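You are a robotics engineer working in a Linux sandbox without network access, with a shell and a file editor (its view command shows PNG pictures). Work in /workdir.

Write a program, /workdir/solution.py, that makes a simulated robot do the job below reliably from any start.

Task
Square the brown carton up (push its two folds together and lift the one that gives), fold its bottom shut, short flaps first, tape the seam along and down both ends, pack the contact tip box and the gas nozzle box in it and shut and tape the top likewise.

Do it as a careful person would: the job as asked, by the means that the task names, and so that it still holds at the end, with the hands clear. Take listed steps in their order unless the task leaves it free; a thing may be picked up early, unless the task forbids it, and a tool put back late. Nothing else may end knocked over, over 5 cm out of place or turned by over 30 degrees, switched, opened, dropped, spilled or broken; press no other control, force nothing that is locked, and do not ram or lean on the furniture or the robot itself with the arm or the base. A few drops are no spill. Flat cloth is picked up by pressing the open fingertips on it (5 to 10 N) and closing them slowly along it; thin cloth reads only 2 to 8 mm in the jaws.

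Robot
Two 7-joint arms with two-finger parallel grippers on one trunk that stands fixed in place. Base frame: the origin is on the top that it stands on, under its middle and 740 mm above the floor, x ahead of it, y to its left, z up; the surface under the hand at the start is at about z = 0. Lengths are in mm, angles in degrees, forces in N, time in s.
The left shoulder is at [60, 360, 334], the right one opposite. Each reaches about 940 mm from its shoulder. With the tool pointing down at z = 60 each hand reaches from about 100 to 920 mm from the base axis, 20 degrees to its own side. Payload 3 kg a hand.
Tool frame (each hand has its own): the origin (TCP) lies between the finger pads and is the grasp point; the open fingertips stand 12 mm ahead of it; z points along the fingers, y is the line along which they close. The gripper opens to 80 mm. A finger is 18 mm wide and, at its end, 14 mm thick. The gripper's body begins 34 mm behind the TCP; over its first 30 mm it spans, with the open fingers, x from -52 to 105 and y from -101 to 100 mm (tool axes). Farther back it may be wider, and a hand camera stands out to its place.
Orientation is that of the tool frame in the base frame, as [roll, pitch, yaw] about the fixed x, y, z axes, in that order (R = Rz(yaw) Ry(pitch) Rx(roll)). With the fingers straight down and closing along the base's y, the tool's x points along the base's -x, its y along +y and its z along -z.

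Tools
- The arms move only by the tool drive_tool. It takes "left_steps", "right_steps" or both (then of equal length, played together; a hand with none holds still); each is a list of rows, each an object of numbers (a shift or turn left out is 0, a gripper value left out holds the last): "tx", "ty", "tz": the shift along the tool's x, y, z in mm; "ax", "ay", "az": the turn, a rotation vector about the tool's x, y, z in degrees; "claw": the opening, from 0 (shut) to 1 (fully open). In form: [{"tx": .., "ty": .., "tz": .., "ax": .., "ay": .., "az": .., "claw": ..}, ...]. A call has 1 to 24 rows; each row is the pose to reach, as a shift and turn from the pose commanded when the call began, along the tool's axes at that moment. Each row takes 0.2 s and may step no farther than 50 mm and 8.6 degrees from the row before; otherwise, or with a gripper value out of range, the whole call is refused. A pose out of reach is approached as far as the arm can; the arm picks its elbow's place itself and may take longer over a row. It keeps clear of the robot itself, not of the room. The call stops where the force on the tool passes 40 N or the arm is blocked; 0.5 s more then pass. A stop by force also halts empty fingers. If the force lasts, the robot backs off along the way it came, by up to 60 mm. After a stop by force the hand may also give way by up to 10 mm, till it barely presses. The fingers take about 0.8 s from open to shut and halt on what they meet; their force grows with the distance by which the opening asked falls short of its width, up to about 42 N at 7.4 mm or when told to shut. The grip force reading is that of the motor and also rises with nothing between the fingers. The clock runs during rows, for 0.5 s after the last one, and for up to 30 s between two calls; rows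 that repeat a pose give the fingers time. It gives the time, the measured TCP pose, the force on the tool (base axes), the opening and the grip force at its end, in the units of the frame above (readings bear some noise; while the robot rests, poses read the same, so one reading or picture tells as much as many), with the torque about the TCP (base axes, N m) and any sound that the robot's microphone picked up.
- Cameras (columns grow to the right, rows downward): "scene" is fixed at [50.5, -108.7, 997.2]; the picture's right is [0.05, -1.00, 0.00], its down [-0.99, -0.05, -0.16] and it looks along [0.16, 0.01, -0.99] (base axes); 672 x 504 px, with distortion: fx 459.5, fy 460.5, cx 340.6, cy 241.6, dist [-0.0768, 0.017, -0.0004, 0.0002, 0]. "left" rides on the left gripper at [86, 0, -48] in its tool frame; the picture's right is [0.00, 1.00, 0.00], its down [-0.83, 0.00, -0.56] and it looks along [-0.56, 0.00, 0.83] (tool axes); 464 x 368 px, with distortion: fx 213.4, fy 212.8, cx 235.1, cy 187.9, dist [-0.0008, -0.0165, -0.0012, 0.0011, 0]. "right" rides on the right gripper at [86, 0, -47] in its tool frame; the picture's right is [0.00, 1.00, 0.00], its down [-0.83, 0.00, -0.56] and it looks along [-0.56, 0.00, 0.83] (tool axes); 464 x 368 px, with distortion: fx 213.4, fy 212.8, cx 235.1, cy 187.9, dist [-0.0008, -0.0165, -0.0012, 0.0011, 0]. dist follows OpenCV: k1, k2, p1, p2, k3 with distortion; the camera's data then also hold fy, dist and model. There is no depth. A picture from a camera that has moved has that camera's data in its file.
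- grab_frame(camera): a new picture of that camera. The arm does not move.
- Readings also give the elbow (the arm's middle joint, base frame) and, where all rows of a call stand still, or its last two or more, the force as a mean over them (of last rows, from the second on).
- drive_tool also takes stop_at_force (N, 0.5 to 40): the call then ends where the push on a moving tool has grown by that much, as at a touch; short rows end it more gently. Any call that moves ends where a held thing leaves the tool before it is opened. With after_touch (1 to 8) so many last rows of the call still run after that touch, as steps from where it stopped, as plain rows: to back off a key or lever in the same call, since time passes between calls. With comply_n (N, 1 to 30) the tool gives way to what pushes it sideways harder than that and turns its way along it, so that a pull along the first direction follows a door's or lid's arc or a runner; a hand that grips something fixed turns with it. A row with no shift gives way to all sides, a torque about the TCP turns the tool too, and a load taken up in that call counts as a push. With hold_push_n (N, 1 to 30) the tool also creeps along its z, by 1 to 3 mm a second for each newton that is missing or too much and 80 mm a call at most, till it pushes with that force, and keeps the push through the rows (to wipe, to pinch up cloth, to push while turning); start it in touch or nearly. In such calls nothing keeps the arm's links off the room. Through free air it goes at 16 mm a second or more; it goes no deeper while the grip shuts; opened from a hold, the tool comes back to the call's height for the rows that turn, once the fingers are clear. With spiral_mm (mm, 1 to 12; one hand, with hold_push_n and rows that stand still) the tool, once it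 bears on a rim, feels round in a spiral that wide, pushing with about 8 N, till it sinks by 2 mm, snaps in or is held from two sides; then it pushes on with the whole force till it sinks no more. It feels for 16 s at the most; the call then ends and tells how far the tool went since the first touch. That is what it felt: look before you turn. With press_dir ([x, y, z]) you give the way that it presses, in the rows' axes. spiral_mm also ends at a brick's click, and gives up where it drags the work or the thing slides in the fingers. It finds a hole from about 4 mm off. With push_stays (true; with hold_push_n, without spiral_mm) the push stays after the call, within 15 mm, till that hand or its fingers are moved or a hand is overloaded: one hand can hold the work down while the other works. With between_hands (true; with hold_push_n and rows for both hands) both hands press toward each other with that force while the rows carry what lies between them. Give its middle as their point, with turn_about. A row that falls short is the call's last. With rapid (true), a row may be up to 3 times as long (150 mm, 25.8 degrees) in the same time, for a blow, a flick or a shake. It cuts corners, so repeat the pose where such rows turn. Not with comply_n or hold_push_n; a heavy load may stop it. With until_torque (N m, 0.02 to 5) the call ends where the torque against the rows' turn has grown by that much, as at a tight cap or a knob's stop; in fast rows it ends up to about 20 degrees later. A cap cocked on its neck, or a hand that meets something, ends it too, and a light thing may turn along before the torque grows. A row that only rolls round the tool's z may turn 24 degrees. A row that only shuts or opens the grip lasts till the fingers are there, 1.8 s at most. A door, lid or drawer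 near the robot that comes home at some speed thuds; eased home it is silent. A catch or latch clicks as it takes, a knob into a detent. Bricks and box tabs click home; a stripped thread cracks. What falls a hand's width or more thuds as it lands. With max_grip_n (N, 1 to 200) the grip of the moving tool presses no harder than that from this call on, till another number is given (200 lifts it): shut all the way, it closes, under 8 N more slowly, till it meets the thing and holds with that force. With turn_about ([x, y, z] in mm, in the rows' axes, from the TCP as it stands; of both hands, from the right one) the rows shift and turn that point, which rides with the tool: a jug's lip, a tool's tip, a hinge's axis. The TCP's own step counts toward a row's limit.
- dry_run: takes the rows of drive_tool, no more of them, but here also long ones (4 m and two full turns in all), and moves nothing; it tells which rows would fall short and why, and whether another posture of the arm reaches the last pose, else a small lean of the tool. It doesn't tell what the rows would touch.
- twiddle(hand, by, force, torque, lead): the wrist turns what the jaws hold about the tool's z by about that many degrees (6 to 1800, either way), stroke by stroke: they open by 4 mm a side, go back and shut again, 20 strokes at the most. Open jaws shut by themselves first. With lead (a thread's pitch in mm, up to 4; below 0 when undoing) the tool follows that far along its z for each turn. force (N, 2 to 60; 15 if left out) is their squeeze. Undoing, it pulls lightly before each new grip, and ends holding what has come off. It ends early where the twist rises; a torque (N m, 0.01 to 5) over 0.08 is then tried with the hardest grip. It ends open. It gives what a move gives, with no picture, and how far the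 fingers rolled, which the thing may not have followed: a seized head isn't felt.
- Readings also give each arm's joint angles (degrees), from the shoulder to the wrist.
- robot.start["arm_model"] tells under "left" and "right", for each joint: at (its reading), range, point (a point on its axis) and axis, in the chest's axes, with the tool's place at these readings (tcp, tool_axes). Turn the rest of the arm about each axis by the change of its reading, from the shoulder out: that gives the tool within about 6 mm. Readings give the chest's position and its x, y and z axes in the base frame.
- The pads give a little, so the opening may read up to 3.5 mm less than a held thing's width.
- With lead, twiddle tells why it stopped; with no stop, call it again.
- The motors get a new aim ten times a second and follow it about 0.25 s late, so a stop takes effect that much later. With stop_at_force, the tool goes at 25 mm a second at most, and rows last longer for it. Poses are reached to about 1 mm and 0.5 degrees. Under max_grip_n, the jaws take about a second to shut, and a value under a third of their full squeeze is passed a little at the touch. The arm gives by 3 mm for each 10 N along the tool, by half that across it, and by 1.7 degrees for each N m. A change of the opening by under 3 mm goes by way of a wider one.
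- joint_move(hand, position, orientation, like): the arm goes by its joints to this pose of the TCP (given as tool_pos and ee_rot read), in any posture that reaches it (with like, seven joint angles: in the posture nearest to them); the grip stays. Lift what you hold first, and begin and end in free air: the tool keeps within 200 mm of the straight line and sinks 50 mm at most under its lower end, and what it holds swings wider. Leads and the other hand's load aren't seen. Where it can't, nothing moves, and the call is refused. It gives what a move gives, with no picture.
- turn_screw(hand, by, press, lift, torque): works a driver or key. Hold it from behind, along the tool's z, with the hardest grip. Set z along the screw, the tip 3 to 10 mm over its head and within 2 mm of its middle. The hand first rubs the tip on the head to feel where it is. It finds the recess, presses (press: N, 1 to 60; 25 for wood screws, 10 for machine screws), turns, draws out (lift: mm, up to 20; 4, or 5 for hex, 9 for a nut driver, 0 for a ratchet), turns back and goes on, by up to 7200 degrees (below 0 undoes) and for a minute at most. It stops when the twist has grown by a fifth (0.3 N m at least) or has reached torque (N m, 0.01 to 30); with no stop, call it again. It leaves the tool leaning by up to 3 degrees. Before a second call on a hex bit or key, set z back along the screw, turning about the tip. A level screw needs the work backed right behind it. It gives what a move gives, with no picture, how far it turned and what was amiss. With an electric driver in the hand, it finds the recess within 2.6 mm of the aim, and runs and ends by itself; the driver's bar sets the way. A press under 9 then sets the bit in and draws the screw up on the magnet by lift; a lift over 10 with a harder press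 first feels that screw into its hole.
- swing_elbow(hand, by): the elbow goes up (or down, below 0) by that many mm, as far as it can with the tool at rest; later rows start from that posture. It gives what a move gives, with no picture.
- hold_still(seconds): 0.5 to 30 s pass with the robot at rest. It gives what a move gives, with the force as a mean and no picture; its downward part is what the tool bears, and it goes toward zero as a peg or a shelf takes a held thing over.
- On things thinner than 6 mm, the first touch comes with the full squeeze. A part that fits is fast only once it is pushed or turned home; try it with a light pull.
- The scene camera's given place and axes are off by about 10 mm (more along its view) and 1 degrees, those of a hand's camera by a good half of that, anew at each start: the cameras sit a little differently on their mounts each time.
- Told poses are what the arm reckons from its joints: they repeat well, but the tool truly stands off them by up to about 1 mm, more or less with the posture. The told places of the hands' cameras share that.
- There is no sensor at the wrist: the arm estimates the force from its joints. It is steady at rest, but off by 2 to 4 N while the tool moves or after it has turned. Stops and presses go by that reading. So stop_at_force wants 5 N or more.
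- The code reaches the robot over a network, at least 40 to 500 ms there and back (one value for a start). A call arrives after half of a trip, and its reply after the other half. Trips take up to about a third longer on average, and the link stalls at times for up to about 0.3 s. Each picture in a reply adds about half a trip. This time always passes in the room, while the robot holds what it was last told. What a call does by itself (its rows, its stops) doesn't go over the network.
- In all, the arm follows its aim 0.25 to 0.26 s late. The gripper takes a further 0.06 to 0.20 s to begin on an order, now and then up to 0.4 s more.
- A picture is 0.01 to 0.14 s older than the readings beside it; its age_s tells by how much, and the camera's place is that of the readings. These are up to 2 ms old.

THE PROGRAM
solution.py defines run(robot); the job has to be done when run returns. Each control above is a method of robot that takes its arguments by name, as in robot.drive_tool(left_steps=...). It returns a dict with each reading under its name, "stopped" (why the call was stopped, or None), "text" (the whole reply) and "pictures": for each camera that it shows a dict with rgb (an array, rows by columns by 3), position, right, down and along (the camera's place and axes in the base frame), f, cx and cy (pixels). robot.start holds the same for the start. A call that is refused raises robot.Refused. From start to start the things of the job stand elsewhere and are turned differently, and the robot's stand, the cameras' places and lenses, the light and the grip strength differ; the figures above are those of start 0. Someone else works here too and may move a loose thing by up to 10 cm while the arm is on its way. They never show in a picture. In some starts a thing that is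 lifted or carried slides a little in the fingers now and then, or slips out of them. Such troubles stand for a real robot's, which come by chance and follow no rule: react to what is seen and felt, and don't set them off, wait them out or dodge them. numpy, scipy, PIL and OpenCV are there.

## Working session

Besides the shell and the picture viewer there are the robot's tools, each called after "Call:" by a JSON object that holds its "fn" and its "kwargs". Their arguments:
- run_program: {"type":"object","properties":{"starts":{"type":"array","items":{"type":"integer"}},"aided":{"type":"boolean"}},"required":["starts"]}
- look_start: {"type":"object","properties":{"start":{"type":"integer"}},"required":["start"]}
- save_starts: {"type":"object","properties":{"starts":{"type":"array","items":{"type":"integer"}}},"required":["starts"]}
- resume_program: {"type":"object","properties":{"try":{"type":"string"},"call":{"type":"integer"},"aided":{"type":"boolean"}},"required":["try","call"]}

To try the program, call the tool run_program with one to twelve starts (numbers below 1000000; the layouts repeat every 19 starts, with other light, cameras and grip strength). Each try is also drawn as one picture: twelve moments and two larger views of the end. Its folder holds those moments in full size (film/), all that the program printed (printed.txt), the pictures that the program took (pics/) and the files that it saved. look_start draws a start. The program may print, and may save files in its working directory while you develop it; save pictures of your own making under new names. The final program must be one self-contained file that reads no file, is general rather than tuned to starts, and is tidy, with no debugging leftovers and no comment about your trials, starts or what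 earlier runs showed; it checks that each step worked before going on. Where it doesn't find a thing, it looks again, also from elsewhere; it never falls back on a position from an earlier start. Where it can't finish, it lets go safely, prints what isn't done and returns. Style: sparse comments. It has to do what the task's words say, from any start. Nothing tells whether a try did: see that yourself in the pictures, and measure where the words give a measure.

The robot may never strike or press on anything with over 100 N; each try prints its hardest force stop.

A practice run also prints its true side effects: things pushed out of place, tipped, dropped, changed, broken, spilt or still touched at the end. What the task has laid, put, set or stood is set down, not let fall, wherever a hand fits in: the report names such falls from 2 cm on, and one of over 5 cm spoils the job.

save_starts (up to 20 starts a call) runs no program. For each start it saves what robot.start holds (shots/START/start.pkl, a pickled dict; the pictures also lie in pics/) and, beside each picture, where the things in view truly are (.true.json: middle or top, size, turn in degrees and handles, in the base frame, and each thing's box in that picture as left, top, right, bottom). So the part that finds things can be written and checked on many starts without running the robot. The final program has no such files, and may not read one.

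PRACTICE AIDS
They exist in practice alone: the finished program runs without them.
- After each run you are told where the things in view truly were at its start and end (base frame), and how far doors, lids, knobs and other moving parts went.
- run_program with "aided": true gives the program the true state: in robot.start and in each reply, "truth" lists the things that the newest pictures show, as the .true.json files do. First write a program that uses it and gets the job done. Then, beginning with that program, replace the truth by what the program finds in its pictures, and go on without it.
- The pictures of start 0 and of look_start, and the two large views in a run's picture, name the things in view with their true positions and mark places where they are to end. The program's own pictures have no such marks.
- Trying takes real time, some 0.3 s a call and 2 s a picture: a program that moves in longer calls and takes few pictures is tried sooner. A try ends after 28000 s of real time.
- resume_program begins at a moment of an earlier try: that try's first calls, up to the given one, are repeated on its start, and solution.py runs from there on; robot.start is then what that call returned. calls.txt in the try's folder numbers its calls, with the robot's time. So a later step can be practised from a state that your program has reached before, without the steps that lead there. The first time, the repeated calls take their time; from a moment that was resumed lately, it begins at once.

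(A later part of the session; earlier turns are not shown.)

View /workdir/v/a.png

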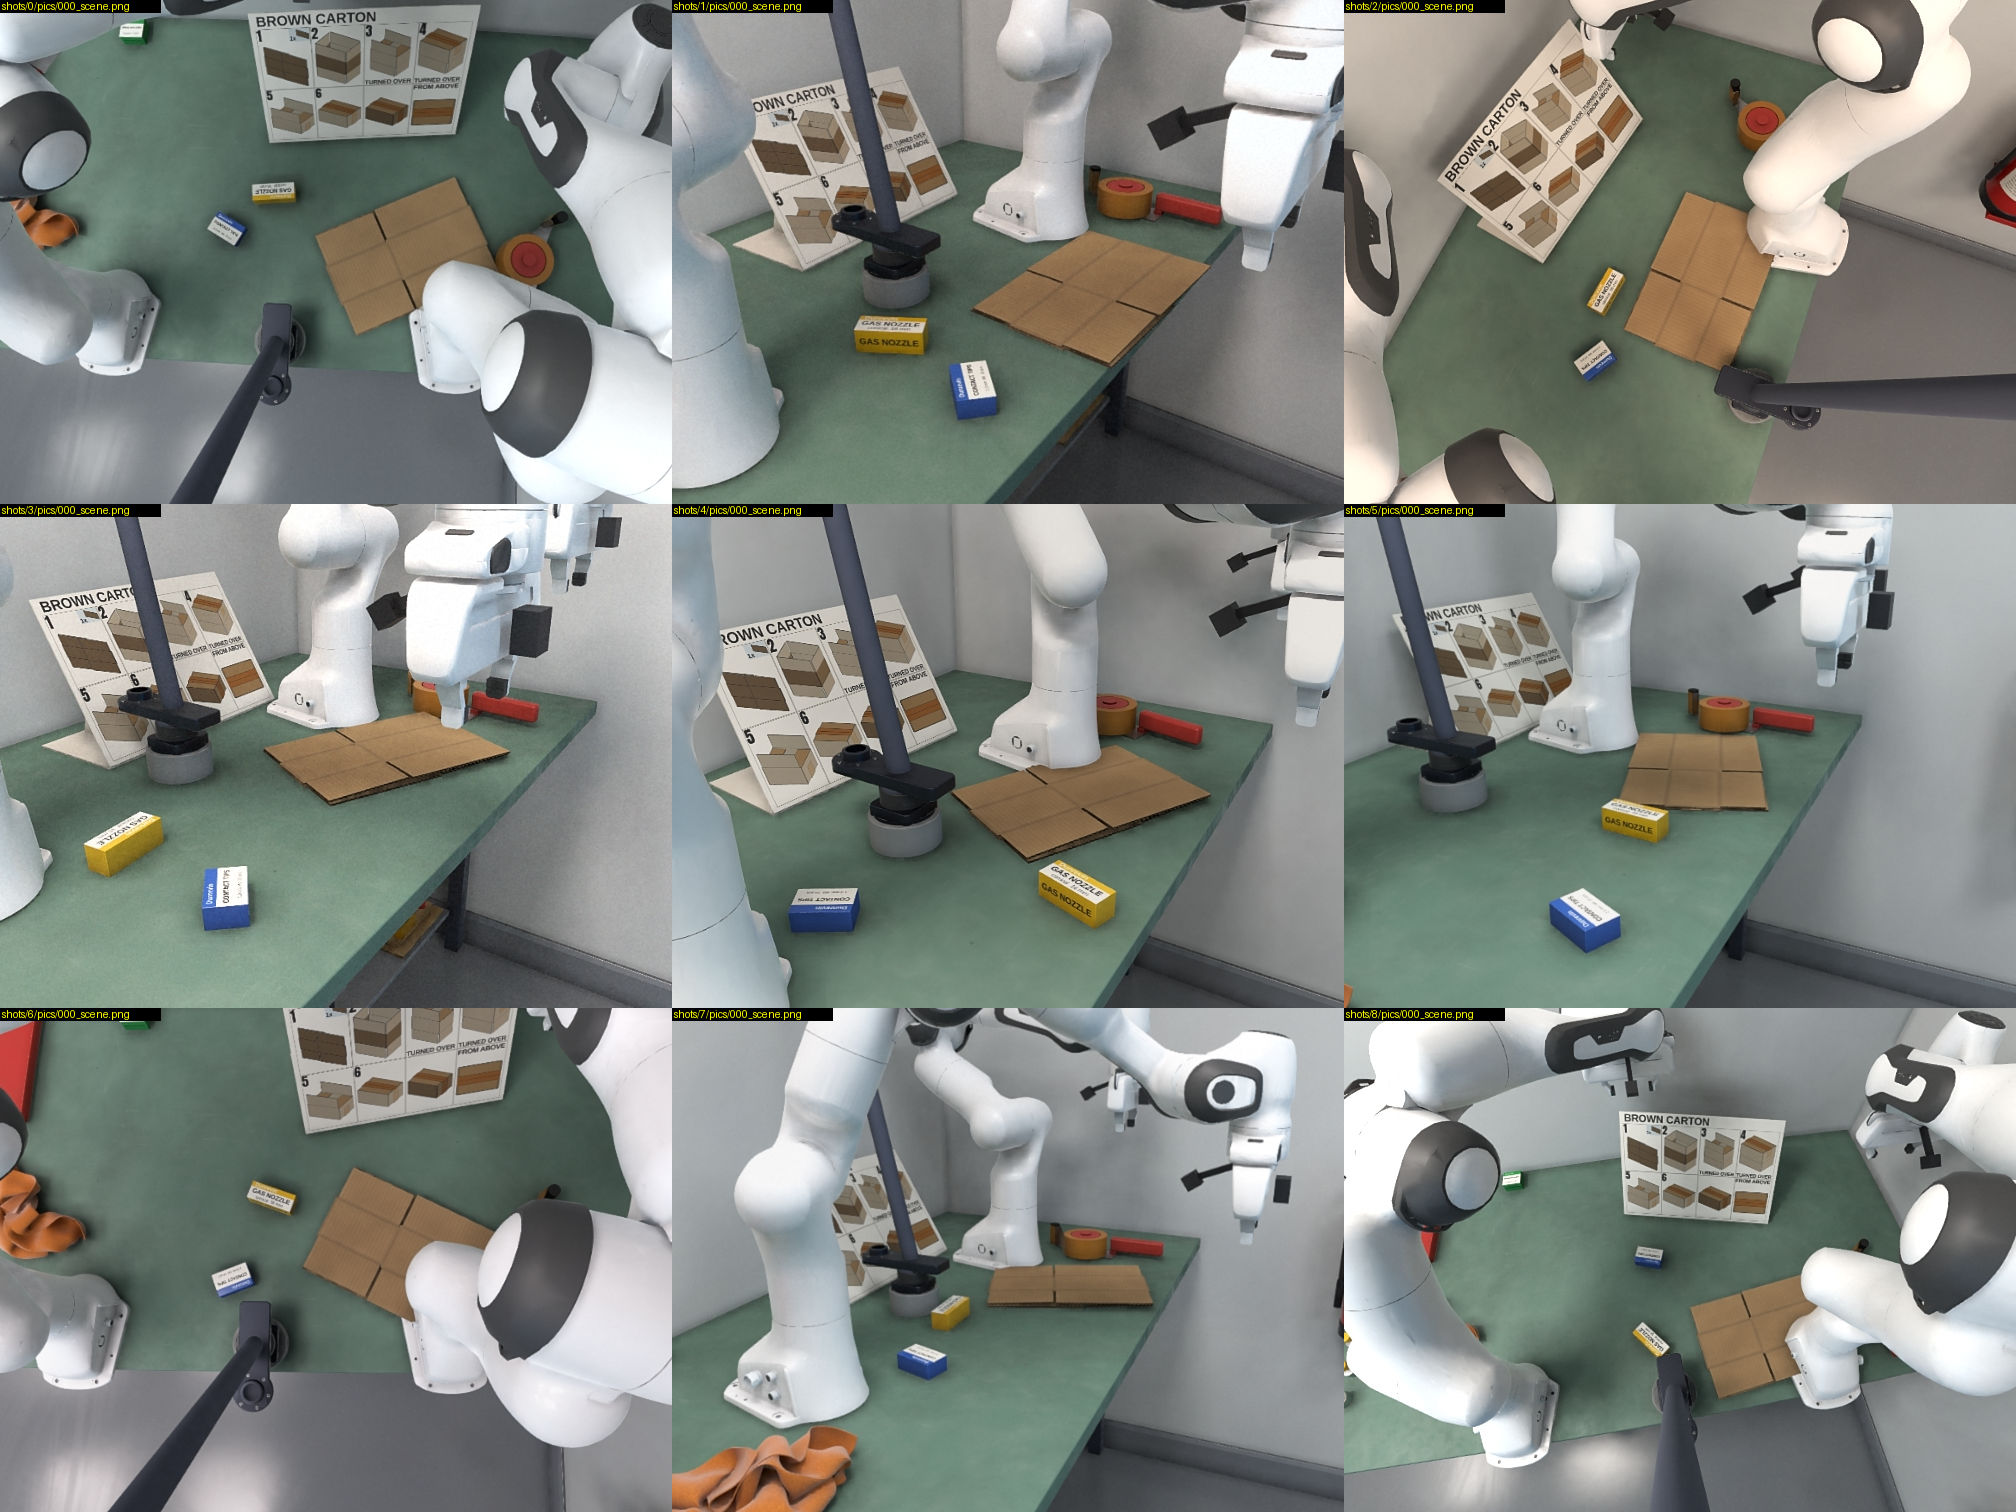

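View /workdir/v/b.png

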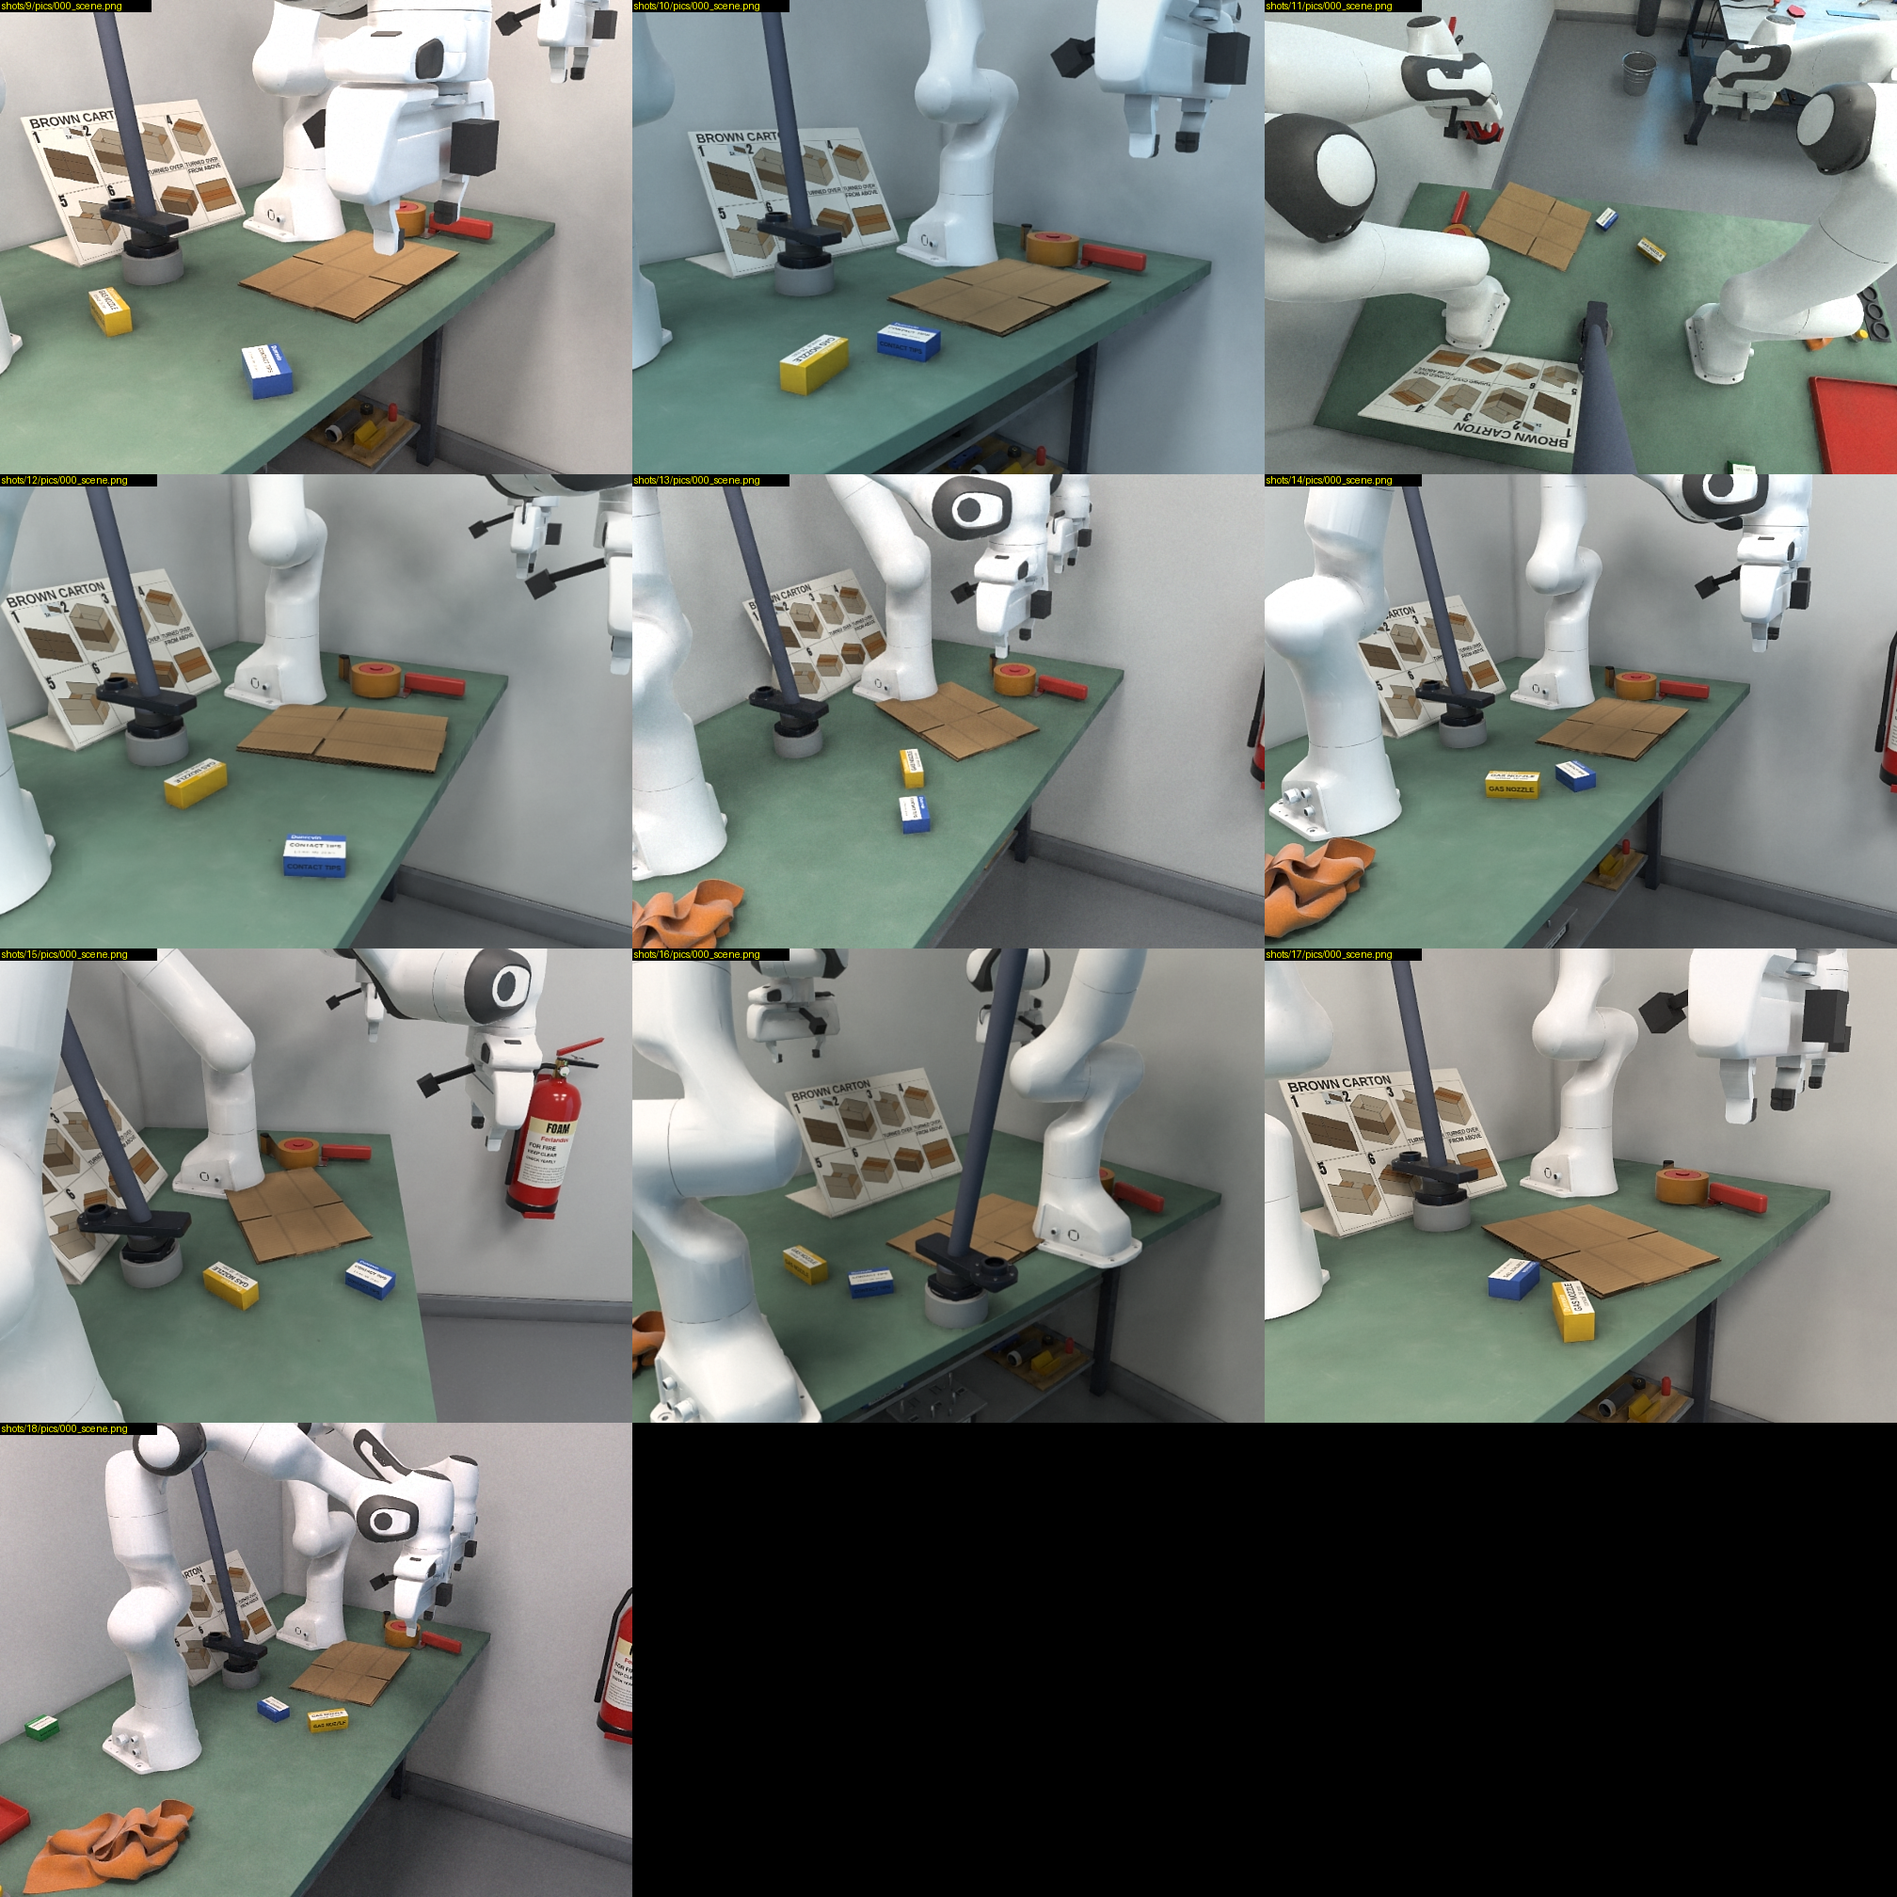

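```bash
cd /workdir; python3 - <<'E'
import json,pickle
from PIL import Image
Image.open('shots/0/pics/000_scene.png').crop((240,0,490,150)).resize((1500,900),Image.LANCZOS).save('v/a.png')
for s in (1,3,7,13):
    print('==',s)
    seen={}
    for c in('scene','left','right'):
        for t in json.load(open(f'shots/{s}/pics/000_{c}.true.json'))['things']:
            seen[t['name']]=t
    for n,t in sorted(seen.items()):
        if 'carton' in n: print('   ',n,{k:v for k,v in t.items() if k not in('name','box','foot_top_z')})
E
```

```text
== 1
    brown carton {'centre': [248.0, 112.0, 2.0], 'size': [200.0, 91.0, 4.0], 'yaw': 87.0, 'tilt': 0}
    brown carton back bottom flap {'centre': [336.0, 247.0, 11.0], 'handles': [[365.0, 278.0, 11.0]], 'moves': 'turns', 'axis': [0.05, 1.0, 0.0], 'pivot': [300.0, 249.0, 11.0], 'now': 0.0, 'shut_open': [90.0, 0.0]}
    brown carton back top flap {'centre': [174.0, 255.0, 11.0], 'handles': [[146.0, 257.0, 11.0]], 'moves': 'turns', 'axis': [-0.05, -1.0, 0.0], 'pivot': [209.0, 254.0, 11.0], 'now': 0.0, 'shut_open': [90.0, 0.0]}
    brown carton back wall {'centre': [255.0, 251.0, 11.0], 'moves': 'turns', 'axis': [1.0, -0.05, 0.0], 'pivot': [260.0, 351.0, 9.0], 'now': 178.0, 'shut_open': [90.0, 0.0]}
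    brown carton front bottom flap {'centre': [329.0, 107.0, 2.0], 'handles': [[354.0, 74.0, 2.0]], 'moves': 'turns', 'axis': [-0.05, -1.0, 0.0], 'pivot': [293.0, 109.0, 2.0], 'now': 0.0, 'shut_open': [90.0, 0.0]}
    brown carton inside {'top': [287.0, 109.0, 74.0], 'size': [188.0, 128.0], 'yaw': 87.0}
    brown carton left bottom flap {'centre': [323.0, 77.0, 8.0], 'handles': [[352.0, 98.0, 9.0]], 'moves': 'turns', 'axis': [0.05, 1.0, 0.03], 'pivot': [288.0, 79.0, 8.0], 'now': 0.0, 'shut_open': [90.0, 0.0]}
    brown carton left wall {'centre': [246.0, 81.0, 8.0], 'moves': 'turns', 'axis': [1.0, -0.05, 0.0], 'pivot': [250.0, 151.0, 9.0], 'now': 2.0, 'shut_open': [90.0, 0.0]}
== 3
    brown carton {'centre': [200.0, 170.0, 2.0], 'size': [200.0, 91.0, 4.0], 'yaw': 64.0, 'tilt': 0}
    brown carton back bottom flap {'centre': [334.0, 261.0, 11.0], 'handles': [[373.0, 278.0, 11.0]], 'moves': 'turns', 'axis': [0.44, 0.9, 0.0], 'pivot': [302.0, 277.0, 11.0], 'now': 0.0, 'shut_open': [90.0, 0.0]}
    brown carton back top flap {'centre': [188.0, 332.0, 11.0], 'handles': [[163.0, 344.0, 11.0]], 'moves': 'turns', 'axis': [-0.44, -0.9, 0.0], 'pivot': [220.0, 316.0, 11.0], 'now': 0.0, 'shut_open': [90.0, 0.0]}
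    brown carton back wall {'centre': [261.0, 296.0, 11.0], 'moves': 'turns', 'axis': [0.9, -0.44, 0.0], 'pivot': [304.0, 386.0, 9.0], 'now': 178.0, 'shut_open': [90.0, 0.0]}
    brown carton front bottom flap {'centre': [273.0, 135.0, 2.0], 'handles': [[284.0, 94.0, 2.0]], 'moves': 'turns', 'axis': [-0.44, -0.9, 0.0], 'pivot': [241.0, 151.0, 2.0], 'now': 0.0, 'shut_open': [90.0, 0.0]}
    brown carton inside {'top': [236.0, 153.0, 74.0], 'size': [188.0, 128.0], 'yaw': 64.0}
    brown carton left bottom flap {'centre': [257.0, 110.0, 8.0], 'handles': [[291.0, 118.0, 9.0]], 'moves': 'turns', 'axis': [0.43, 0.9, 0.03], 'pivot': [225.0, 125.0, 8.0], 'now': 0.0, 'shut_open': [90.0, 0.0]}
    brown carton left wall {'centre': [187.0, 143.0, 8.0], 'moves': 'turns', 'axis': [0.9, -0.44, 0.0], 'pivot': [217.0, 206.0, 9.0], 'now': 2.0, 'shut_open': [90.0, 0.0]}
    brown carton right bottom flap {'centre': [344.0, 290.0, 4.0], 'handles': [[359.0, 258.0, 3.0]], 'moves': 'turns', 'axis': [-0.43, -0.9, -0.03], 'pivot': [312.0, 305.0, 4.0], 'now': -0.0, 'shut_open': [90.0, 0.0]}
== 7
    brown carton back bottom flap {'centre': [342.0, 180.0, 11.0], 'handles': [[382.0, 166.0, 11.0]], 'moves': 'turns', 'axis': [0.93, 0.36, 0.0], 'pivot': [329.0, 213.0, 11.0], 'now': 0.0, 'shut_open': [90.0, 0.0]}
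    brown carton back top flap {'centre': [283.0, 331.0, 11.0], 'handles': [[273.0, 357.0, 11.0]], 'moves': 'turns', 'axis': [-0.93, -0.36, 0.0], 'pivot': [295.0, 298.0, 11.0], 'now': 0.0, 'shut_open': [90.0, 0.0]}
    brown carton back wall {'centre': [312.0, 255.0, 11.0], 'moves': 'turns', 'axis': [0.36, -0.93, 0.0], 'pivot': [405.0, 292.0, 9.0], 'now': 178.0, 'shut_open': [90.0, 0.0]}
    brown carton front top flap {'centre': [152.0, 280.0, 2.0], 'handles': [[142.0, 306.0, 2.0]], 'moves': 'turns', 'axis': [0.93, 0.36, 0.0], 'pivot': [165.0, 247.0, 2.0], 'now': 0.0, 'shut_open': [90.0, 0.0]}
    brown carton inside {'top': [196.0, 168.0, 74.0], 'size': [188.0, 128.0], 'yaw': 21.0}
    brown carton left top flap {'centre': [126.0, 266.0, 8.0], 'handles': [[116.0, 291.0, 8.0]], 'moves': 'turns', 'axis': [-0.93, -0.36, -0.03], 'pivot': [138.0, 233.0, 8.0], 'now': 0.0, 'shut_open': [90.0, 0.0]}
    brown carton left wall {'centre': [154.0, 194.0, 8.0], 'moves': 'turns', 'axis': [0.36, -0.93, 0.0], 'pivot': [219.0, 219.0, 9.0], 'now': 2.0, 'shut_open': [90.0, 0.0]}
    brown carton right bottom flap {'centre': [368.0, 194.0, 4.0], 'handles': [[357.0, 161.0, 3.0]], 'moves': 'turns', 'axis': [-0.93, -0.36, -0.03], 'pivot': [355.0, 227.0, 4.0], 'now': -0.0, 'shut_open': [90.0, 0.0]}
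== 13
    brown carton {'centre': [291.0, 247.0, 2.0], 'size': [200.0, 91.0, 4.0], 'yaw': 155.0, 'tilt': 0}
    brown carton back bottom flap {'centre': [199.0, 380.0, 11.0], 'handles': [[181.0, 418.0, 11.0]], 'moves': 'turns', 'axis': [-0.91, 0.43, 0.0], 'pivot': [184.0, 347.0, 11.0], 'now': 0.0, 'shut_open': [90.0, 0.0]}
    brown carton front bottom flap {'centre': [326.0, 320.0, 2.0], 'handles': [[366.0, 331.0, 2.0]], 'moves': 'turns', 'axis': [0.91, -0.43, 0.0], 'pivot': [310.0, 288.0, 2.0], 'now': 0.0, 'shut_open': [90.0, 0.0]}
    brown carton front top flap {'centre': [256.0, 173.0, 2.0], 'handles': [[245.0, 148.0, 2.0]], 'moves': 'turns', 'axis': [-0.91, 0.43, 0.0], 'pivot': [272.0, 205.0, 2.0], 'now': 0.0, 'shut_open': [90.0, 0.0]}
    brown carton inside {'top': [308.0, 282.0, 74.0], 'size': [188.0, 128.0], 'yaw': 155.0}
    brown carton left bottom flap {'centre': [351.0, 304.0, 8.0], 'handles': [[343.0, 338.0, 9.0]], 'moves': 'turns', 'axis': [-0.9, 0.42, 0.03], 'pivot': [336.0, 272.0, 8.0], 'now': 0.0, 'shut_open': [90.0, 0.0]}
    brown carton left top flap {'centre': [285.0, 164.0, 8.0], 'handles': [[274.0, 139.0, 8.0]], 'moves': 'turns', 'axis': [0.9, -0.42, -0.03], 'pivot': [300.0, 196.0, 8.0], 'now': 0.0, 'shut_open': [90.0, 0.0]}
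    brown carton left wall {'centre': [318.0, 234.0, 8.0], 'moves': 'turns', 'axis': [0.43, 0.91, 0.0], 'pivot': [255.0, 264.0, 9.0], 'now': 2.0, 'shut_open': [90.0, 0.0]}
```

View /workdir/v/a.png

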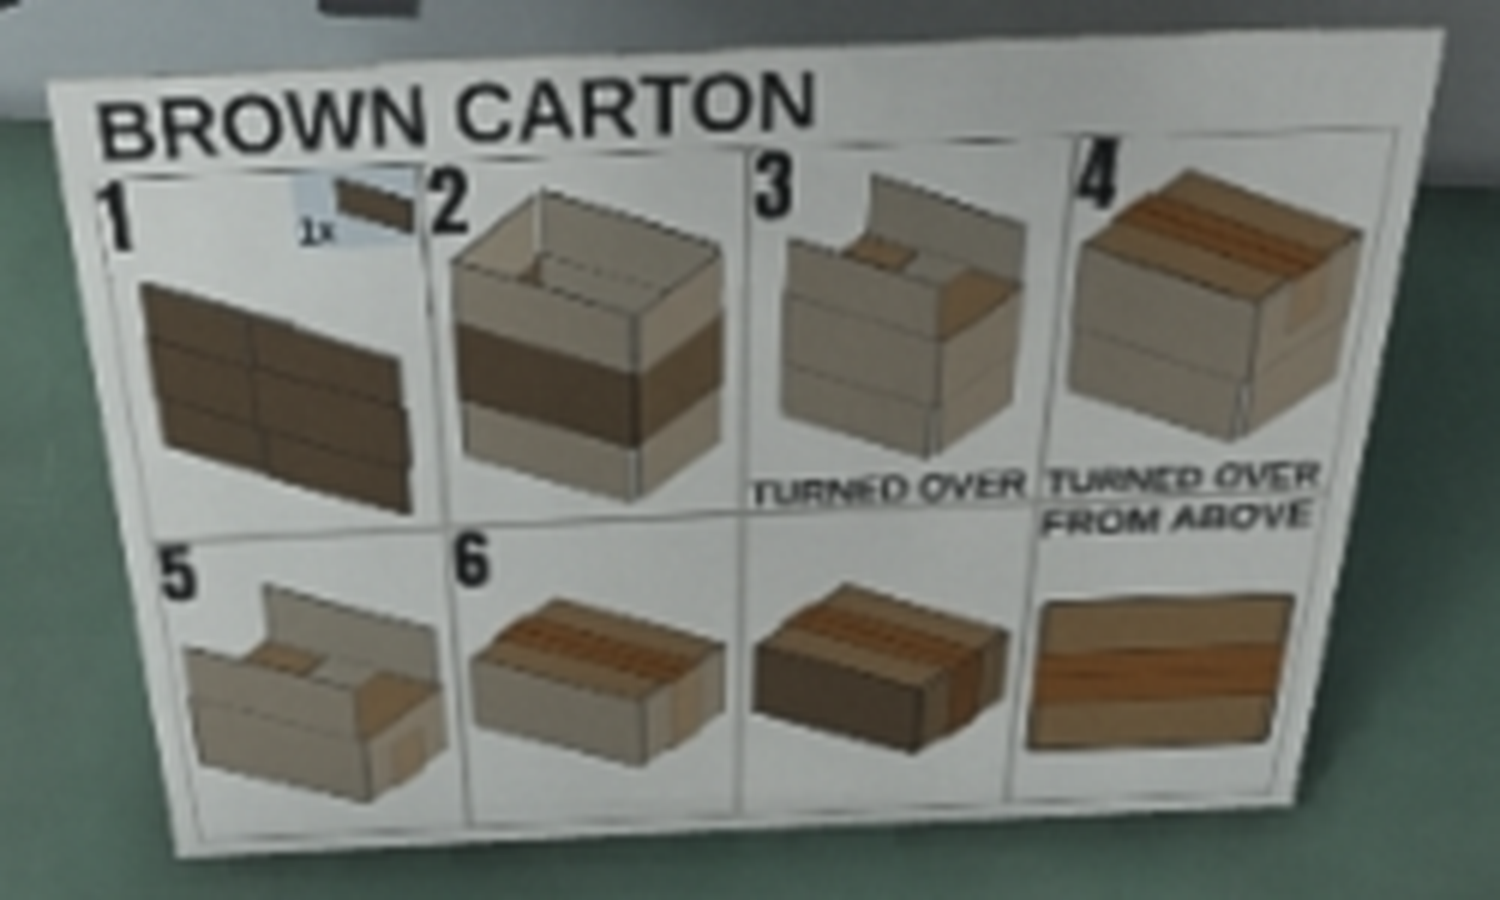

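```bash
cd /workdir; cat > solution.py <<'E'
import numpy as np, os, sys, json, time
from scipy.spatial.transform import Rotation as Rot
def pose(r,a):
    T=np.eye(4);T[:3,:3]=Rot.from_euler('xyz',r[a+'_ee_rot'],degrees=True).as_matrix();T[:3,3]=r[a+'_tool_pos'];return T
def rows(A,B,claw=None):
    D=np.linalg.inv(A)@B; rv=Rot.from_matrix(D[:3,:3]).as_rotvec(degrees=True)
    n=int(max(np.linalg.norm(D[:3,3])/40,np.linalg.norm(rv)/8))+1
    return [dict(zip(('tx','ty','tz','ax','ay','az'),[float(x) for x in np.r_[D[:3,3],rv]*k/n])) for k in range(1,n+1)]
def down(p,yaw,tilt=0):
    T=np.eye(4);T[:3,:3]=(Rot.from_euler('z',yaw,degrees=True)*Rot.from_euler('y',180+tilt,degrees=True)).as_matrix();T[:3,3]=p;return T
def run(robot):
    print(os.getcwd(),os.listdir('.'),os.path.exists('/workdir/tools'),[m for m in dir(robot) if m[0]!='_'])
    r=robot.start
    print(r['truth'])
    def go(a,T):
        nonlocal r
        t=time.time()
        r=robot.drive_tool(**{a+'_steps':rows(pose(r,a),T)})
        print(time.time()-t,r['text'],list(r.keys()),list(r['pictures']))
    go('left',down([400,480,200],0))
    print(r['truth'])
    go('left',down([380,480,130],0))
    go('left',down([300,480,130],0,30))
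    go('left',down([300,480,130],-90,0))
    go('left',down([330,470,100],-90,-20))
    go('left',down([270,470,100],-90,-20))
    t=time.time();r2=robot.grab_frame(camera='scene');print(time.time()-t,r2.keys(),r2['text'])
    t=time.time();r2=robot.hold_still(seconds=0.5);print(time.time()-t,r2.keys(),r2['text'])
    t=time.time();r2=robot.dry_run(left_steps=[dict(tx=900)]);print(time.time()-t,r2.keys(),r2['text'])
E
```

```text
(no output)
```

Call:
{"fn": "run_program", "kwargs": {"starts": [17], "aided": true}}

```text
start 17: the program ran to its end; ended at 14 s after 9 calls; force stops 0; side effects: none; picture: runs/002_start17/film.png
truly, at the start (base frame, mm): brown carton middle [353.0, 46.0, 2.0], turned 163.0 degrees; contact tip box middle [297.0, -134.0, 14.0], turned -72.0 degrees; brown carton inside top [365.0, 84.0, 74.0], turned 163.0 degrees; gas nozzle box middle [420.0, -169.0, 18.0], turned 137.0 degrees; brown carton left bottom flap middle [405.0, 111.0, 8.0], turned to 0.0 degrees (shut 90.0, open 0.0); brown carton front bottom flap middle [377.0, 124.0, 2.0], turned to 0.0 degrees (shut 90.0, open 0.0); brown carton left wall middle [382.0, 37.0, 8.0], turned to 2.0 degrees (shut 90.0, open 0.0); brown carton back bottom flap middle [244.0, 166.0, 11.0], turned to 0.0 degrees (shut 90.0, open 0.0); brown carton left top flap middle [359.0, -37.0, 8.0], turned to 0.0 degrees (shut 90.0, open 0.0); red tape gun middle [308.0, 404.0, 29.0], turned 161.0 degrees; brown carton front top flap middle [329.0, -31.0, 2.0], turned to 0.0 degrees (shut 90.0, open 0.0); brown carton back wall middle [220.0, 88.0, 11.0], turned to 178.0 degrees (shut 90.0, open 0.0)
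truly, at the end (base frame, mm): brown carton middle [353.0, 46.0, 2.0], turned 163.0 degrees; contact tip box middle [297.0, -134.0, 14.0], turned -72.0 degrees; brown carton inside top [365.0, 84.0, 74.0], turned 163.0 degrees; gas nozzle box middle [420.0, -169.0, 18.0], turned 137.0 degrees; red tape gun middle [308.0, 404.0, 29.0], turned 161.0 degrees; brown carton back bottom flap middle [244.0, 166.0, 11.0], turned to 0.0 degrees (shut 90.0, open 0.0); brown carton front bottom flap middle [377.0, 124.0, 2.0], turned to 0.0 degrees (shut 90.0, open 0.0); brown carton left bottom flap middle [405.0, 111.0, 8.0], turned to 0.0 degrees (shut 90.0, open 0.0); brown carton back wall middle [220.0, 88.0, 11.0], turned to 178.0 degrees (shut 90.0, open 0.0)
truly, parts that move: brown carton left bottom flap turns from 90 (shut) to 0 (open) degrees: 0 at the start, 0 to 0 on the way, 0 at the end; brown carton front bottom flap turns from 90 (shut) to 0 (open) degrees: 0 at the start, 0 to 0 on the way, 0 at the end; brown carton left wall turns from 90 (shut) to 0 (open) degrees: 2 at the start, 2 to 2 on the way, 2 at the end; brown carton back bottom flap turns from 90 (shut) to 0 (open) degrees: 0 at the start, 0 to 0 on the way, 0 at the end; brown carton left top flap turns from 90 (shut) to 0 (open) degrees: 0 at the start, 0 to 0 on the way, 0 at the end; brown carton front top flap turns from 90 (shut) to 0 (open) degrees: 0 at the start, 0 to 0 on the way, 0 at the end; brown carton back wall turns from 90 (shut) to 0 (open) degrees: 178 at the start, 178 to 178 on the way, 178 at the end
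s: [-94.3, -33.1, 73.0, 172.2, 66.1, 55.4, -174.0]
left_elbow: [150.0, 214.2, 612.1]
right_tool_pos: [656.7, -236.9, 288.0]
right_ee_rot: [180.0, -0.1, -179.9]
right_ft_force: [-0.3, 1.2, -0.7]
right_ft_torque: [-0.05, -0.01, -0.01]
right_grip_width: 80.0
right_grasp_force: 0.1
right_joint angles: [7.0, 12.8, 4.9, 108.5, -1.3, 58.8, 12.4]
right_elbow: [208.1, -335.0, 624.0]
left joints allow a turn about the tool's z of: [40.0, -300.0]
chest position: [-0.0, 0.0, 333.8]
chest axes: [[1.0, 0.0, 0.0], [0.0, 1.0, 0.0], [0.0, 0.0, 1.0]] ['stopped', 'text', 'time', 'left_tool_pos', 'left_ee_rot', 'left_ft_force', 'left_ft_torque', 'left_grip_width', 'left_grasp_force', 'left_joint angles', 'left_elbow', 'right_tool_pos', 'right_ee_rot', 'right_ft_force', 'right_ft_torque', 'right_grip_width', 'right_grasp_force', 'right_joint angles', 'right_elbow', "left joints allow a turn about the tool's z of", 'chest position', 'chest axes', 'truth', 'pictures'] []
1.3090124130249023 dict_keys(['stopped', 'text', 'taken', 'truth', 'pictures']) taken
0.8140735626220703 dict_keys(['stopped', 'text', 'time', 'left_tool_pos', 'left_ee_rot', 'left_ft_force', 'left_mean force', 'left_ft_torque', 'left_grip_width', 'left_grasp_force', 'left_joint angles', 'left_elbow', 'right_tool_pos', 'right_ee_rot', 'right_ft_force', 'right_mean force', 'right_ft_torque', 'right_grip_width', 'right_grasp_force', 'right_joint angles', 'right_elbow', 'chest position', 'chest axes', 'truth', 'pictures']) time: 13.4
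left_tool_pos: [270.4, 470.3, 99.5]
left_ee_rot: [-179.9, 19.6, 90.0]
left_ft_force: [2.8, -3.6, -2.0]
left_mean force: [2.78, -3.51, -2.04]
left_ft_torque: [0.02, 0.49, -0.07]
left_grip_width: 80.0
left_grasp_force: 0.1
left_joint angles: [-94.4, -33.0, 73.2, 172.0, 65.9, 55.5, -173.8]
left_elbow: [150.0, 214.2, 612.1]
right_tool_pos: [656.7, -236.7, 288.1]
right_ee_rot: [180.0, 0.0, -179.9]
right_ft_force: [-0.3, 0.9, -0.8]
right_mean force: [-0.15, 0.99, -0.71]
right_ft_torque: [-0.01, -0.06, 0.01]
right_grip_width: 80.0
right_grasp_force: 0.1
right_joint angles: [7.1, 12.8, 4.9, 108.5, -1.3, 58.8, 12.4]
right_elbow: [208.1, -335.0, 624.0]
chest position: [-0.0, 0.0, 333.8]
chest axes: [[1.0, 0.0, 0.0], [0.0, 1.0, 0.0], [0.0, 0.0, 1.0]]
0.6030995845794678 dict_keys(['stopped', 'text', 'left hand would fall short', 'truth', 'pictures']) left hand would fall short: row 1 (row 1: the arm is stretched; short by 303.0 mm and 0.0 degrees; no clear posture reaches the last pose from here)
```

```bash
cd /workdir; ls -R runs/002_start17; head -c 3500 runs/002_start17/printed.txt; cat runs/002_start17/calls.txt
```

```text
runs/002_start17:
calls.txt
film
film.png
pics
printed.txt
solution.py

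runs/002_start17/film:
00_0s.png
01_0s.png
02_10s.png
03_10s.png
04_10s.png
05_10s.png
06_12s.png
07_12s.png
08_12s.png
09_12s.png
10_14s.png
11_14s.png

runs/002_start17/pics:
000_left.json
000_left.png
000_right.json
000_right.png
000_scene.json
000_scene.png
008_scene.json
008_scene.png
/workdir/runs/002_start17 ['.link', 'solution.py', 'printed.txt', 'pics'] True ['Refused', 'start']
[{'name': 'brown carton', 'centre': [353.0, 46.0, 2.0], 'size': [200.0, 91.0, 4.0], 'yaw': 163.0, 'tilt': 0, 'foot_top_z': [0.0, 4.0]}, {'name': 'contact tip box', 'centre': [297.0, -134.0, 14.0], 'size': [70.0, 45.0, 28.0], 'yaw': -72.0, 'tilt': 0, 'foot_top_z': [0.0, 28.0]}, {'name': 'brown carton inside', 'top': [365.0, 84.0, 74.0], 'size': [188.0, 128.0], 'yaw': 163.0}, {'name': 'gas nozzle box', 'centre': [420.0, -169.0, 18.0], 'size': [90.0, 35.0, 35.0], 'yaw': 137.0, 'tilt': 0, 'foot_top_z': [0.0, 35.0]}, {'name': 'brown carton left bottom flap', 'centre': [405.0, 111.0, 8.0], 'handles': [[392.0, 144.0, 9.0]], 'moves': 'turns', 'axis': [-0.95, 0.3, 0.03], 'pivot': [394.0, 77.0, 8.0], 'now': 0.0, 'shut_open': [90.0, 0.0]}, {'name': 'brown carton front bottom flap', 'centre': [377.0, 124.0, 2.0], 'handles': [[416.0, 140.0, 2.0]], 'moves': 'turns', 'axis': [0.95, -0.3, 0.0], 'pivot': [367.0, 90.0, 2.0], 'now': 0.0, 'shut_open': [90.0, 0.0]}, {'name': 'brown carton left wall', 'centre': [382.0, 37.0, 8.0], 'moves': 'turns', 'axis': [0.3, 0.95, 0.0], 'pivot': [315.0, 58.0, 9.0], 'now': 2.0, 'shut_open': [90.0, 0.0]}, {'name': 'brown carton back bottom flap', 'centre': [244.0, 166.0, 11.0], 'handles': [[221.0, 201.0, 11.0]], 'moves': 'turns', 'axis': [-0.95, 0.3, 0.0], 'pivot': [233.0, 132.0, 11.0], 'now': 0.0, 'shut_open': [90.0, 0.0]}, {'name': 'brown carton left top flap', 'centre':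 [359.0, -37.0, 8.0], 'handles': [[350.0, -63.0, 8.0]], 'moves': 'turns', 'axis': [0.95, -0.3, -0.03], 'pivot': [369.0, -3.0, 8.0], 'now': 0.0, 'shut_open': [90.0, 0.0]}, {'name': 'red tape gun', 'centre': [308.0, 404.0, 29.0], 'size': [307.0, 125.0, 58.0], 'yaw': 161.0, 'tilt': 0, 'foot_top_z': [0.0, 58.0], 'handles': [[402.0, 391.0, 29.0]]}, {'name': 'brown carton front top flap', 'centre': [329.0, -31.0, 2.0], 'handles': [[320.0, -57.0, 2.0]], 'moves': 'turns', 'axis': [-0.95, 0.3, 0.0], 'pivot': [339.0, 3.0, 2.0], 'now': 0.0, 'shut_open': [90.0, 0.0]}, {'name': 'brown carton back wall', 'centre': [220.0, 88.0, 11.0], 'moves': 'turns', 'axis': [0.3, 0.95, 0.0], 'pivot': [124.0, 118.0, 9.0], 'now': 178.0, 'shut_open': [90.0, 0.0]}]
2.6791493892669678 time: 2.4
left_tool_pos: [399.1, 480.4, 200.3]
left_ee_rot: [-179.9, 0.1, -180.0]
left_ft_force: [0.4, -1.1, -0.3]
left_ft_torque: [0.04, 0.07, -0.07]
left_grip_width: 80.0
left_grasp_force: 0.1
left_joint angles: [-6.3, -20.3, -14.6, 161.7, -8.0, 38.2, -13.8]
left_elbow: [23.0, 376.8, 658.1]
right_tool_pos: [656.8, -236.5, 288.2]
right_ee_rot: [180.0, 0.0, -179.9]
right_ft_force: [-0.3, -0.1, -0.3]
right_ft_torque: [0.17, 0.05, 0.02]
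right_grip_width: 80.0
right_grasp_force: 0.0
right_joint angles: [7.1, 12.8, 4.9, 108.5, -1.3, 58.8, 12.4]
right_elbow: [208.1, -333.9, 624.0]
left joints allow a turn about the tool's z of: [230.0, -180.0]
chest position: [-0.0, 0.0, 333.8]
chest axes: [[1.0, 0.0001, 0.0], [-0.0001, 1.0, 0.0], [0.0, 0.0, 1.0]] ['stopped', 'text', 'time', 'left_tool_pos', 'left_ee_rot', 'left_ft_force', 'left_ft_torque', 'left_grip_width', 'left_grasp_force', 'left_joint angles', 'left_elbow', 'right_tool_pos', 'right_ee_rot', 'right_ft_force', 'right_ft_torque', 'right_grip_width', 'right_grasp_force', 'right_joint angles', 'right_elbow', "left joints allow a turn about the tool's z of", 'chest position', 'chest axes', 'truth', 'pictures'] []
[{'name': 'brown carton', 'centre': [353.0, 46.0, 21 2.4 s drive_tool
2 3.4 s drive_tool
3 4.9 s drive_tool
4 9.9 s drive_tool
5 11.1 s drive_tool
6 12.2 s drive_tool
7 12.3 s grab_frame
8 13.4 s hold_still
9 13.6 s dry_run
```

View /workdir/runs/002_start17/film.png

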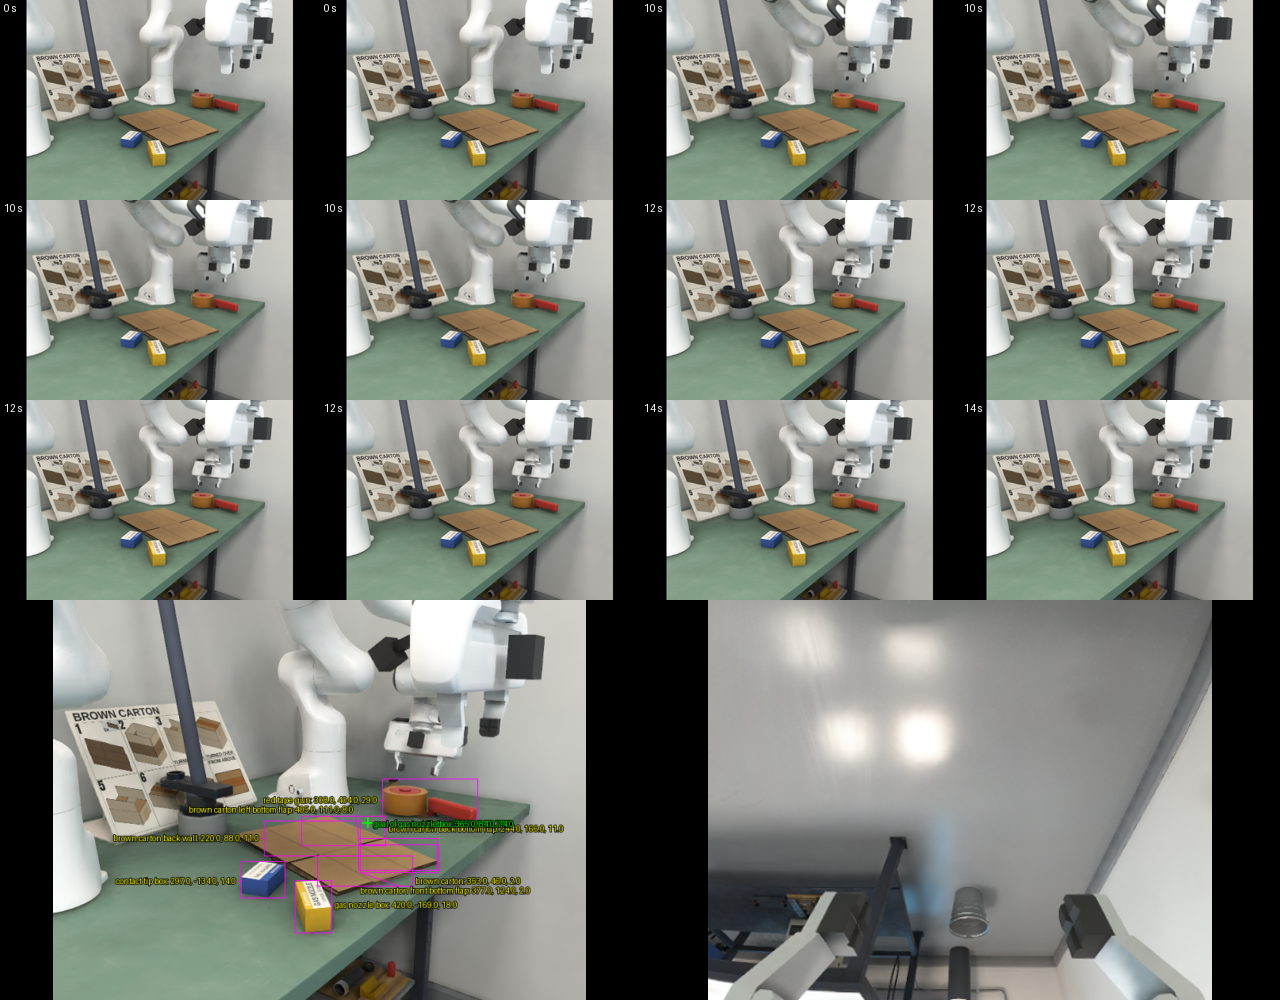

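```bash
cd /workdir; cat > tools/lib0.py <<'E'
import numpy as np, os, sys, json, time
from scipy.spatial.transform import Rotation as Rot
np.set_printoptions(precision=1,suppress=True,linewidth=200)
def pose(r,a):
    T=np.eye(4);T[:3,:3]=Rot.from_euler('xyz',r[a+'_ee_rot'],degrees=True).as_matrix();T[:3,3]=r[a+'_tool_pos'];return T
def rows(A,B,claw=None,v=45,w=8.2):
    D=np.linalg.inv(A)@B; rv=Rot.from_matrix(D[:3,:3]).as_rotvec(degrees=True)
    n=int(max(np.linalg.norm(D[:3,3])/v,np.linalg.norm(rv)/w))+1
    return [dict(zip(('tx','ty','tz','ax','ay','az'),[float(x) for x in np.r_[D[:3,3],rv]*k/n])) for k in range(1,n+1)]
def down(p,yaw,tilt=0):
    T=np.eye(4);T[:3,:3]=(Rot.from_euler('z',yaw,degrees=True)*Rot.from_euler('y',180+tilt,degrees=True)).as_matrix();T[:3,3]=p;return T
def lookat(target,dist,yaw,tilt):
    T=down([0,0,0],yaw,tilt)
    T[:3,3]=np.array(target)-T[:3,:3]@(np.array([86,0,-48])+dist*np.array([-.56,0,.83]));return T
E
cat > solution.py <<'E'
import sys; sys.path.insert(0,'/workdir/tools')
from lib0 import *
def run(robot):
    r=robot.start
    def go(a,T):
        nonlocal r
        r=robot.drive_tool(**{a+'_steps':rows(pose(r,a),T)})
        print(T[:3,3],r[a+'_tool_pos'],r['stopped'],r[a+'_joint angles'])
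        robot.grab_frame(camera=a)
    go('left',lookat([330,400,30],260,180,-10))
    go('left',lookat([230,430,30],200,180,-10))
    go('left',lookat([220,430,30],170,90,0))
    go('left',lookat([300,430,30],240,90,-25))
    go('left',lookat([200,440,30],190,70,20))
    go('left',lookat([380,400,30],190,90,0))
    go('left',lookat([330,400,30],260,0,0))
    go('left',lookat([330,430,30],260,-90,0))
    go('left',lookat([200,440,30],170,-90,0))
    go('left',lookat([200,440,30],180,-70,-20))
E
```

```text
(no output)
```

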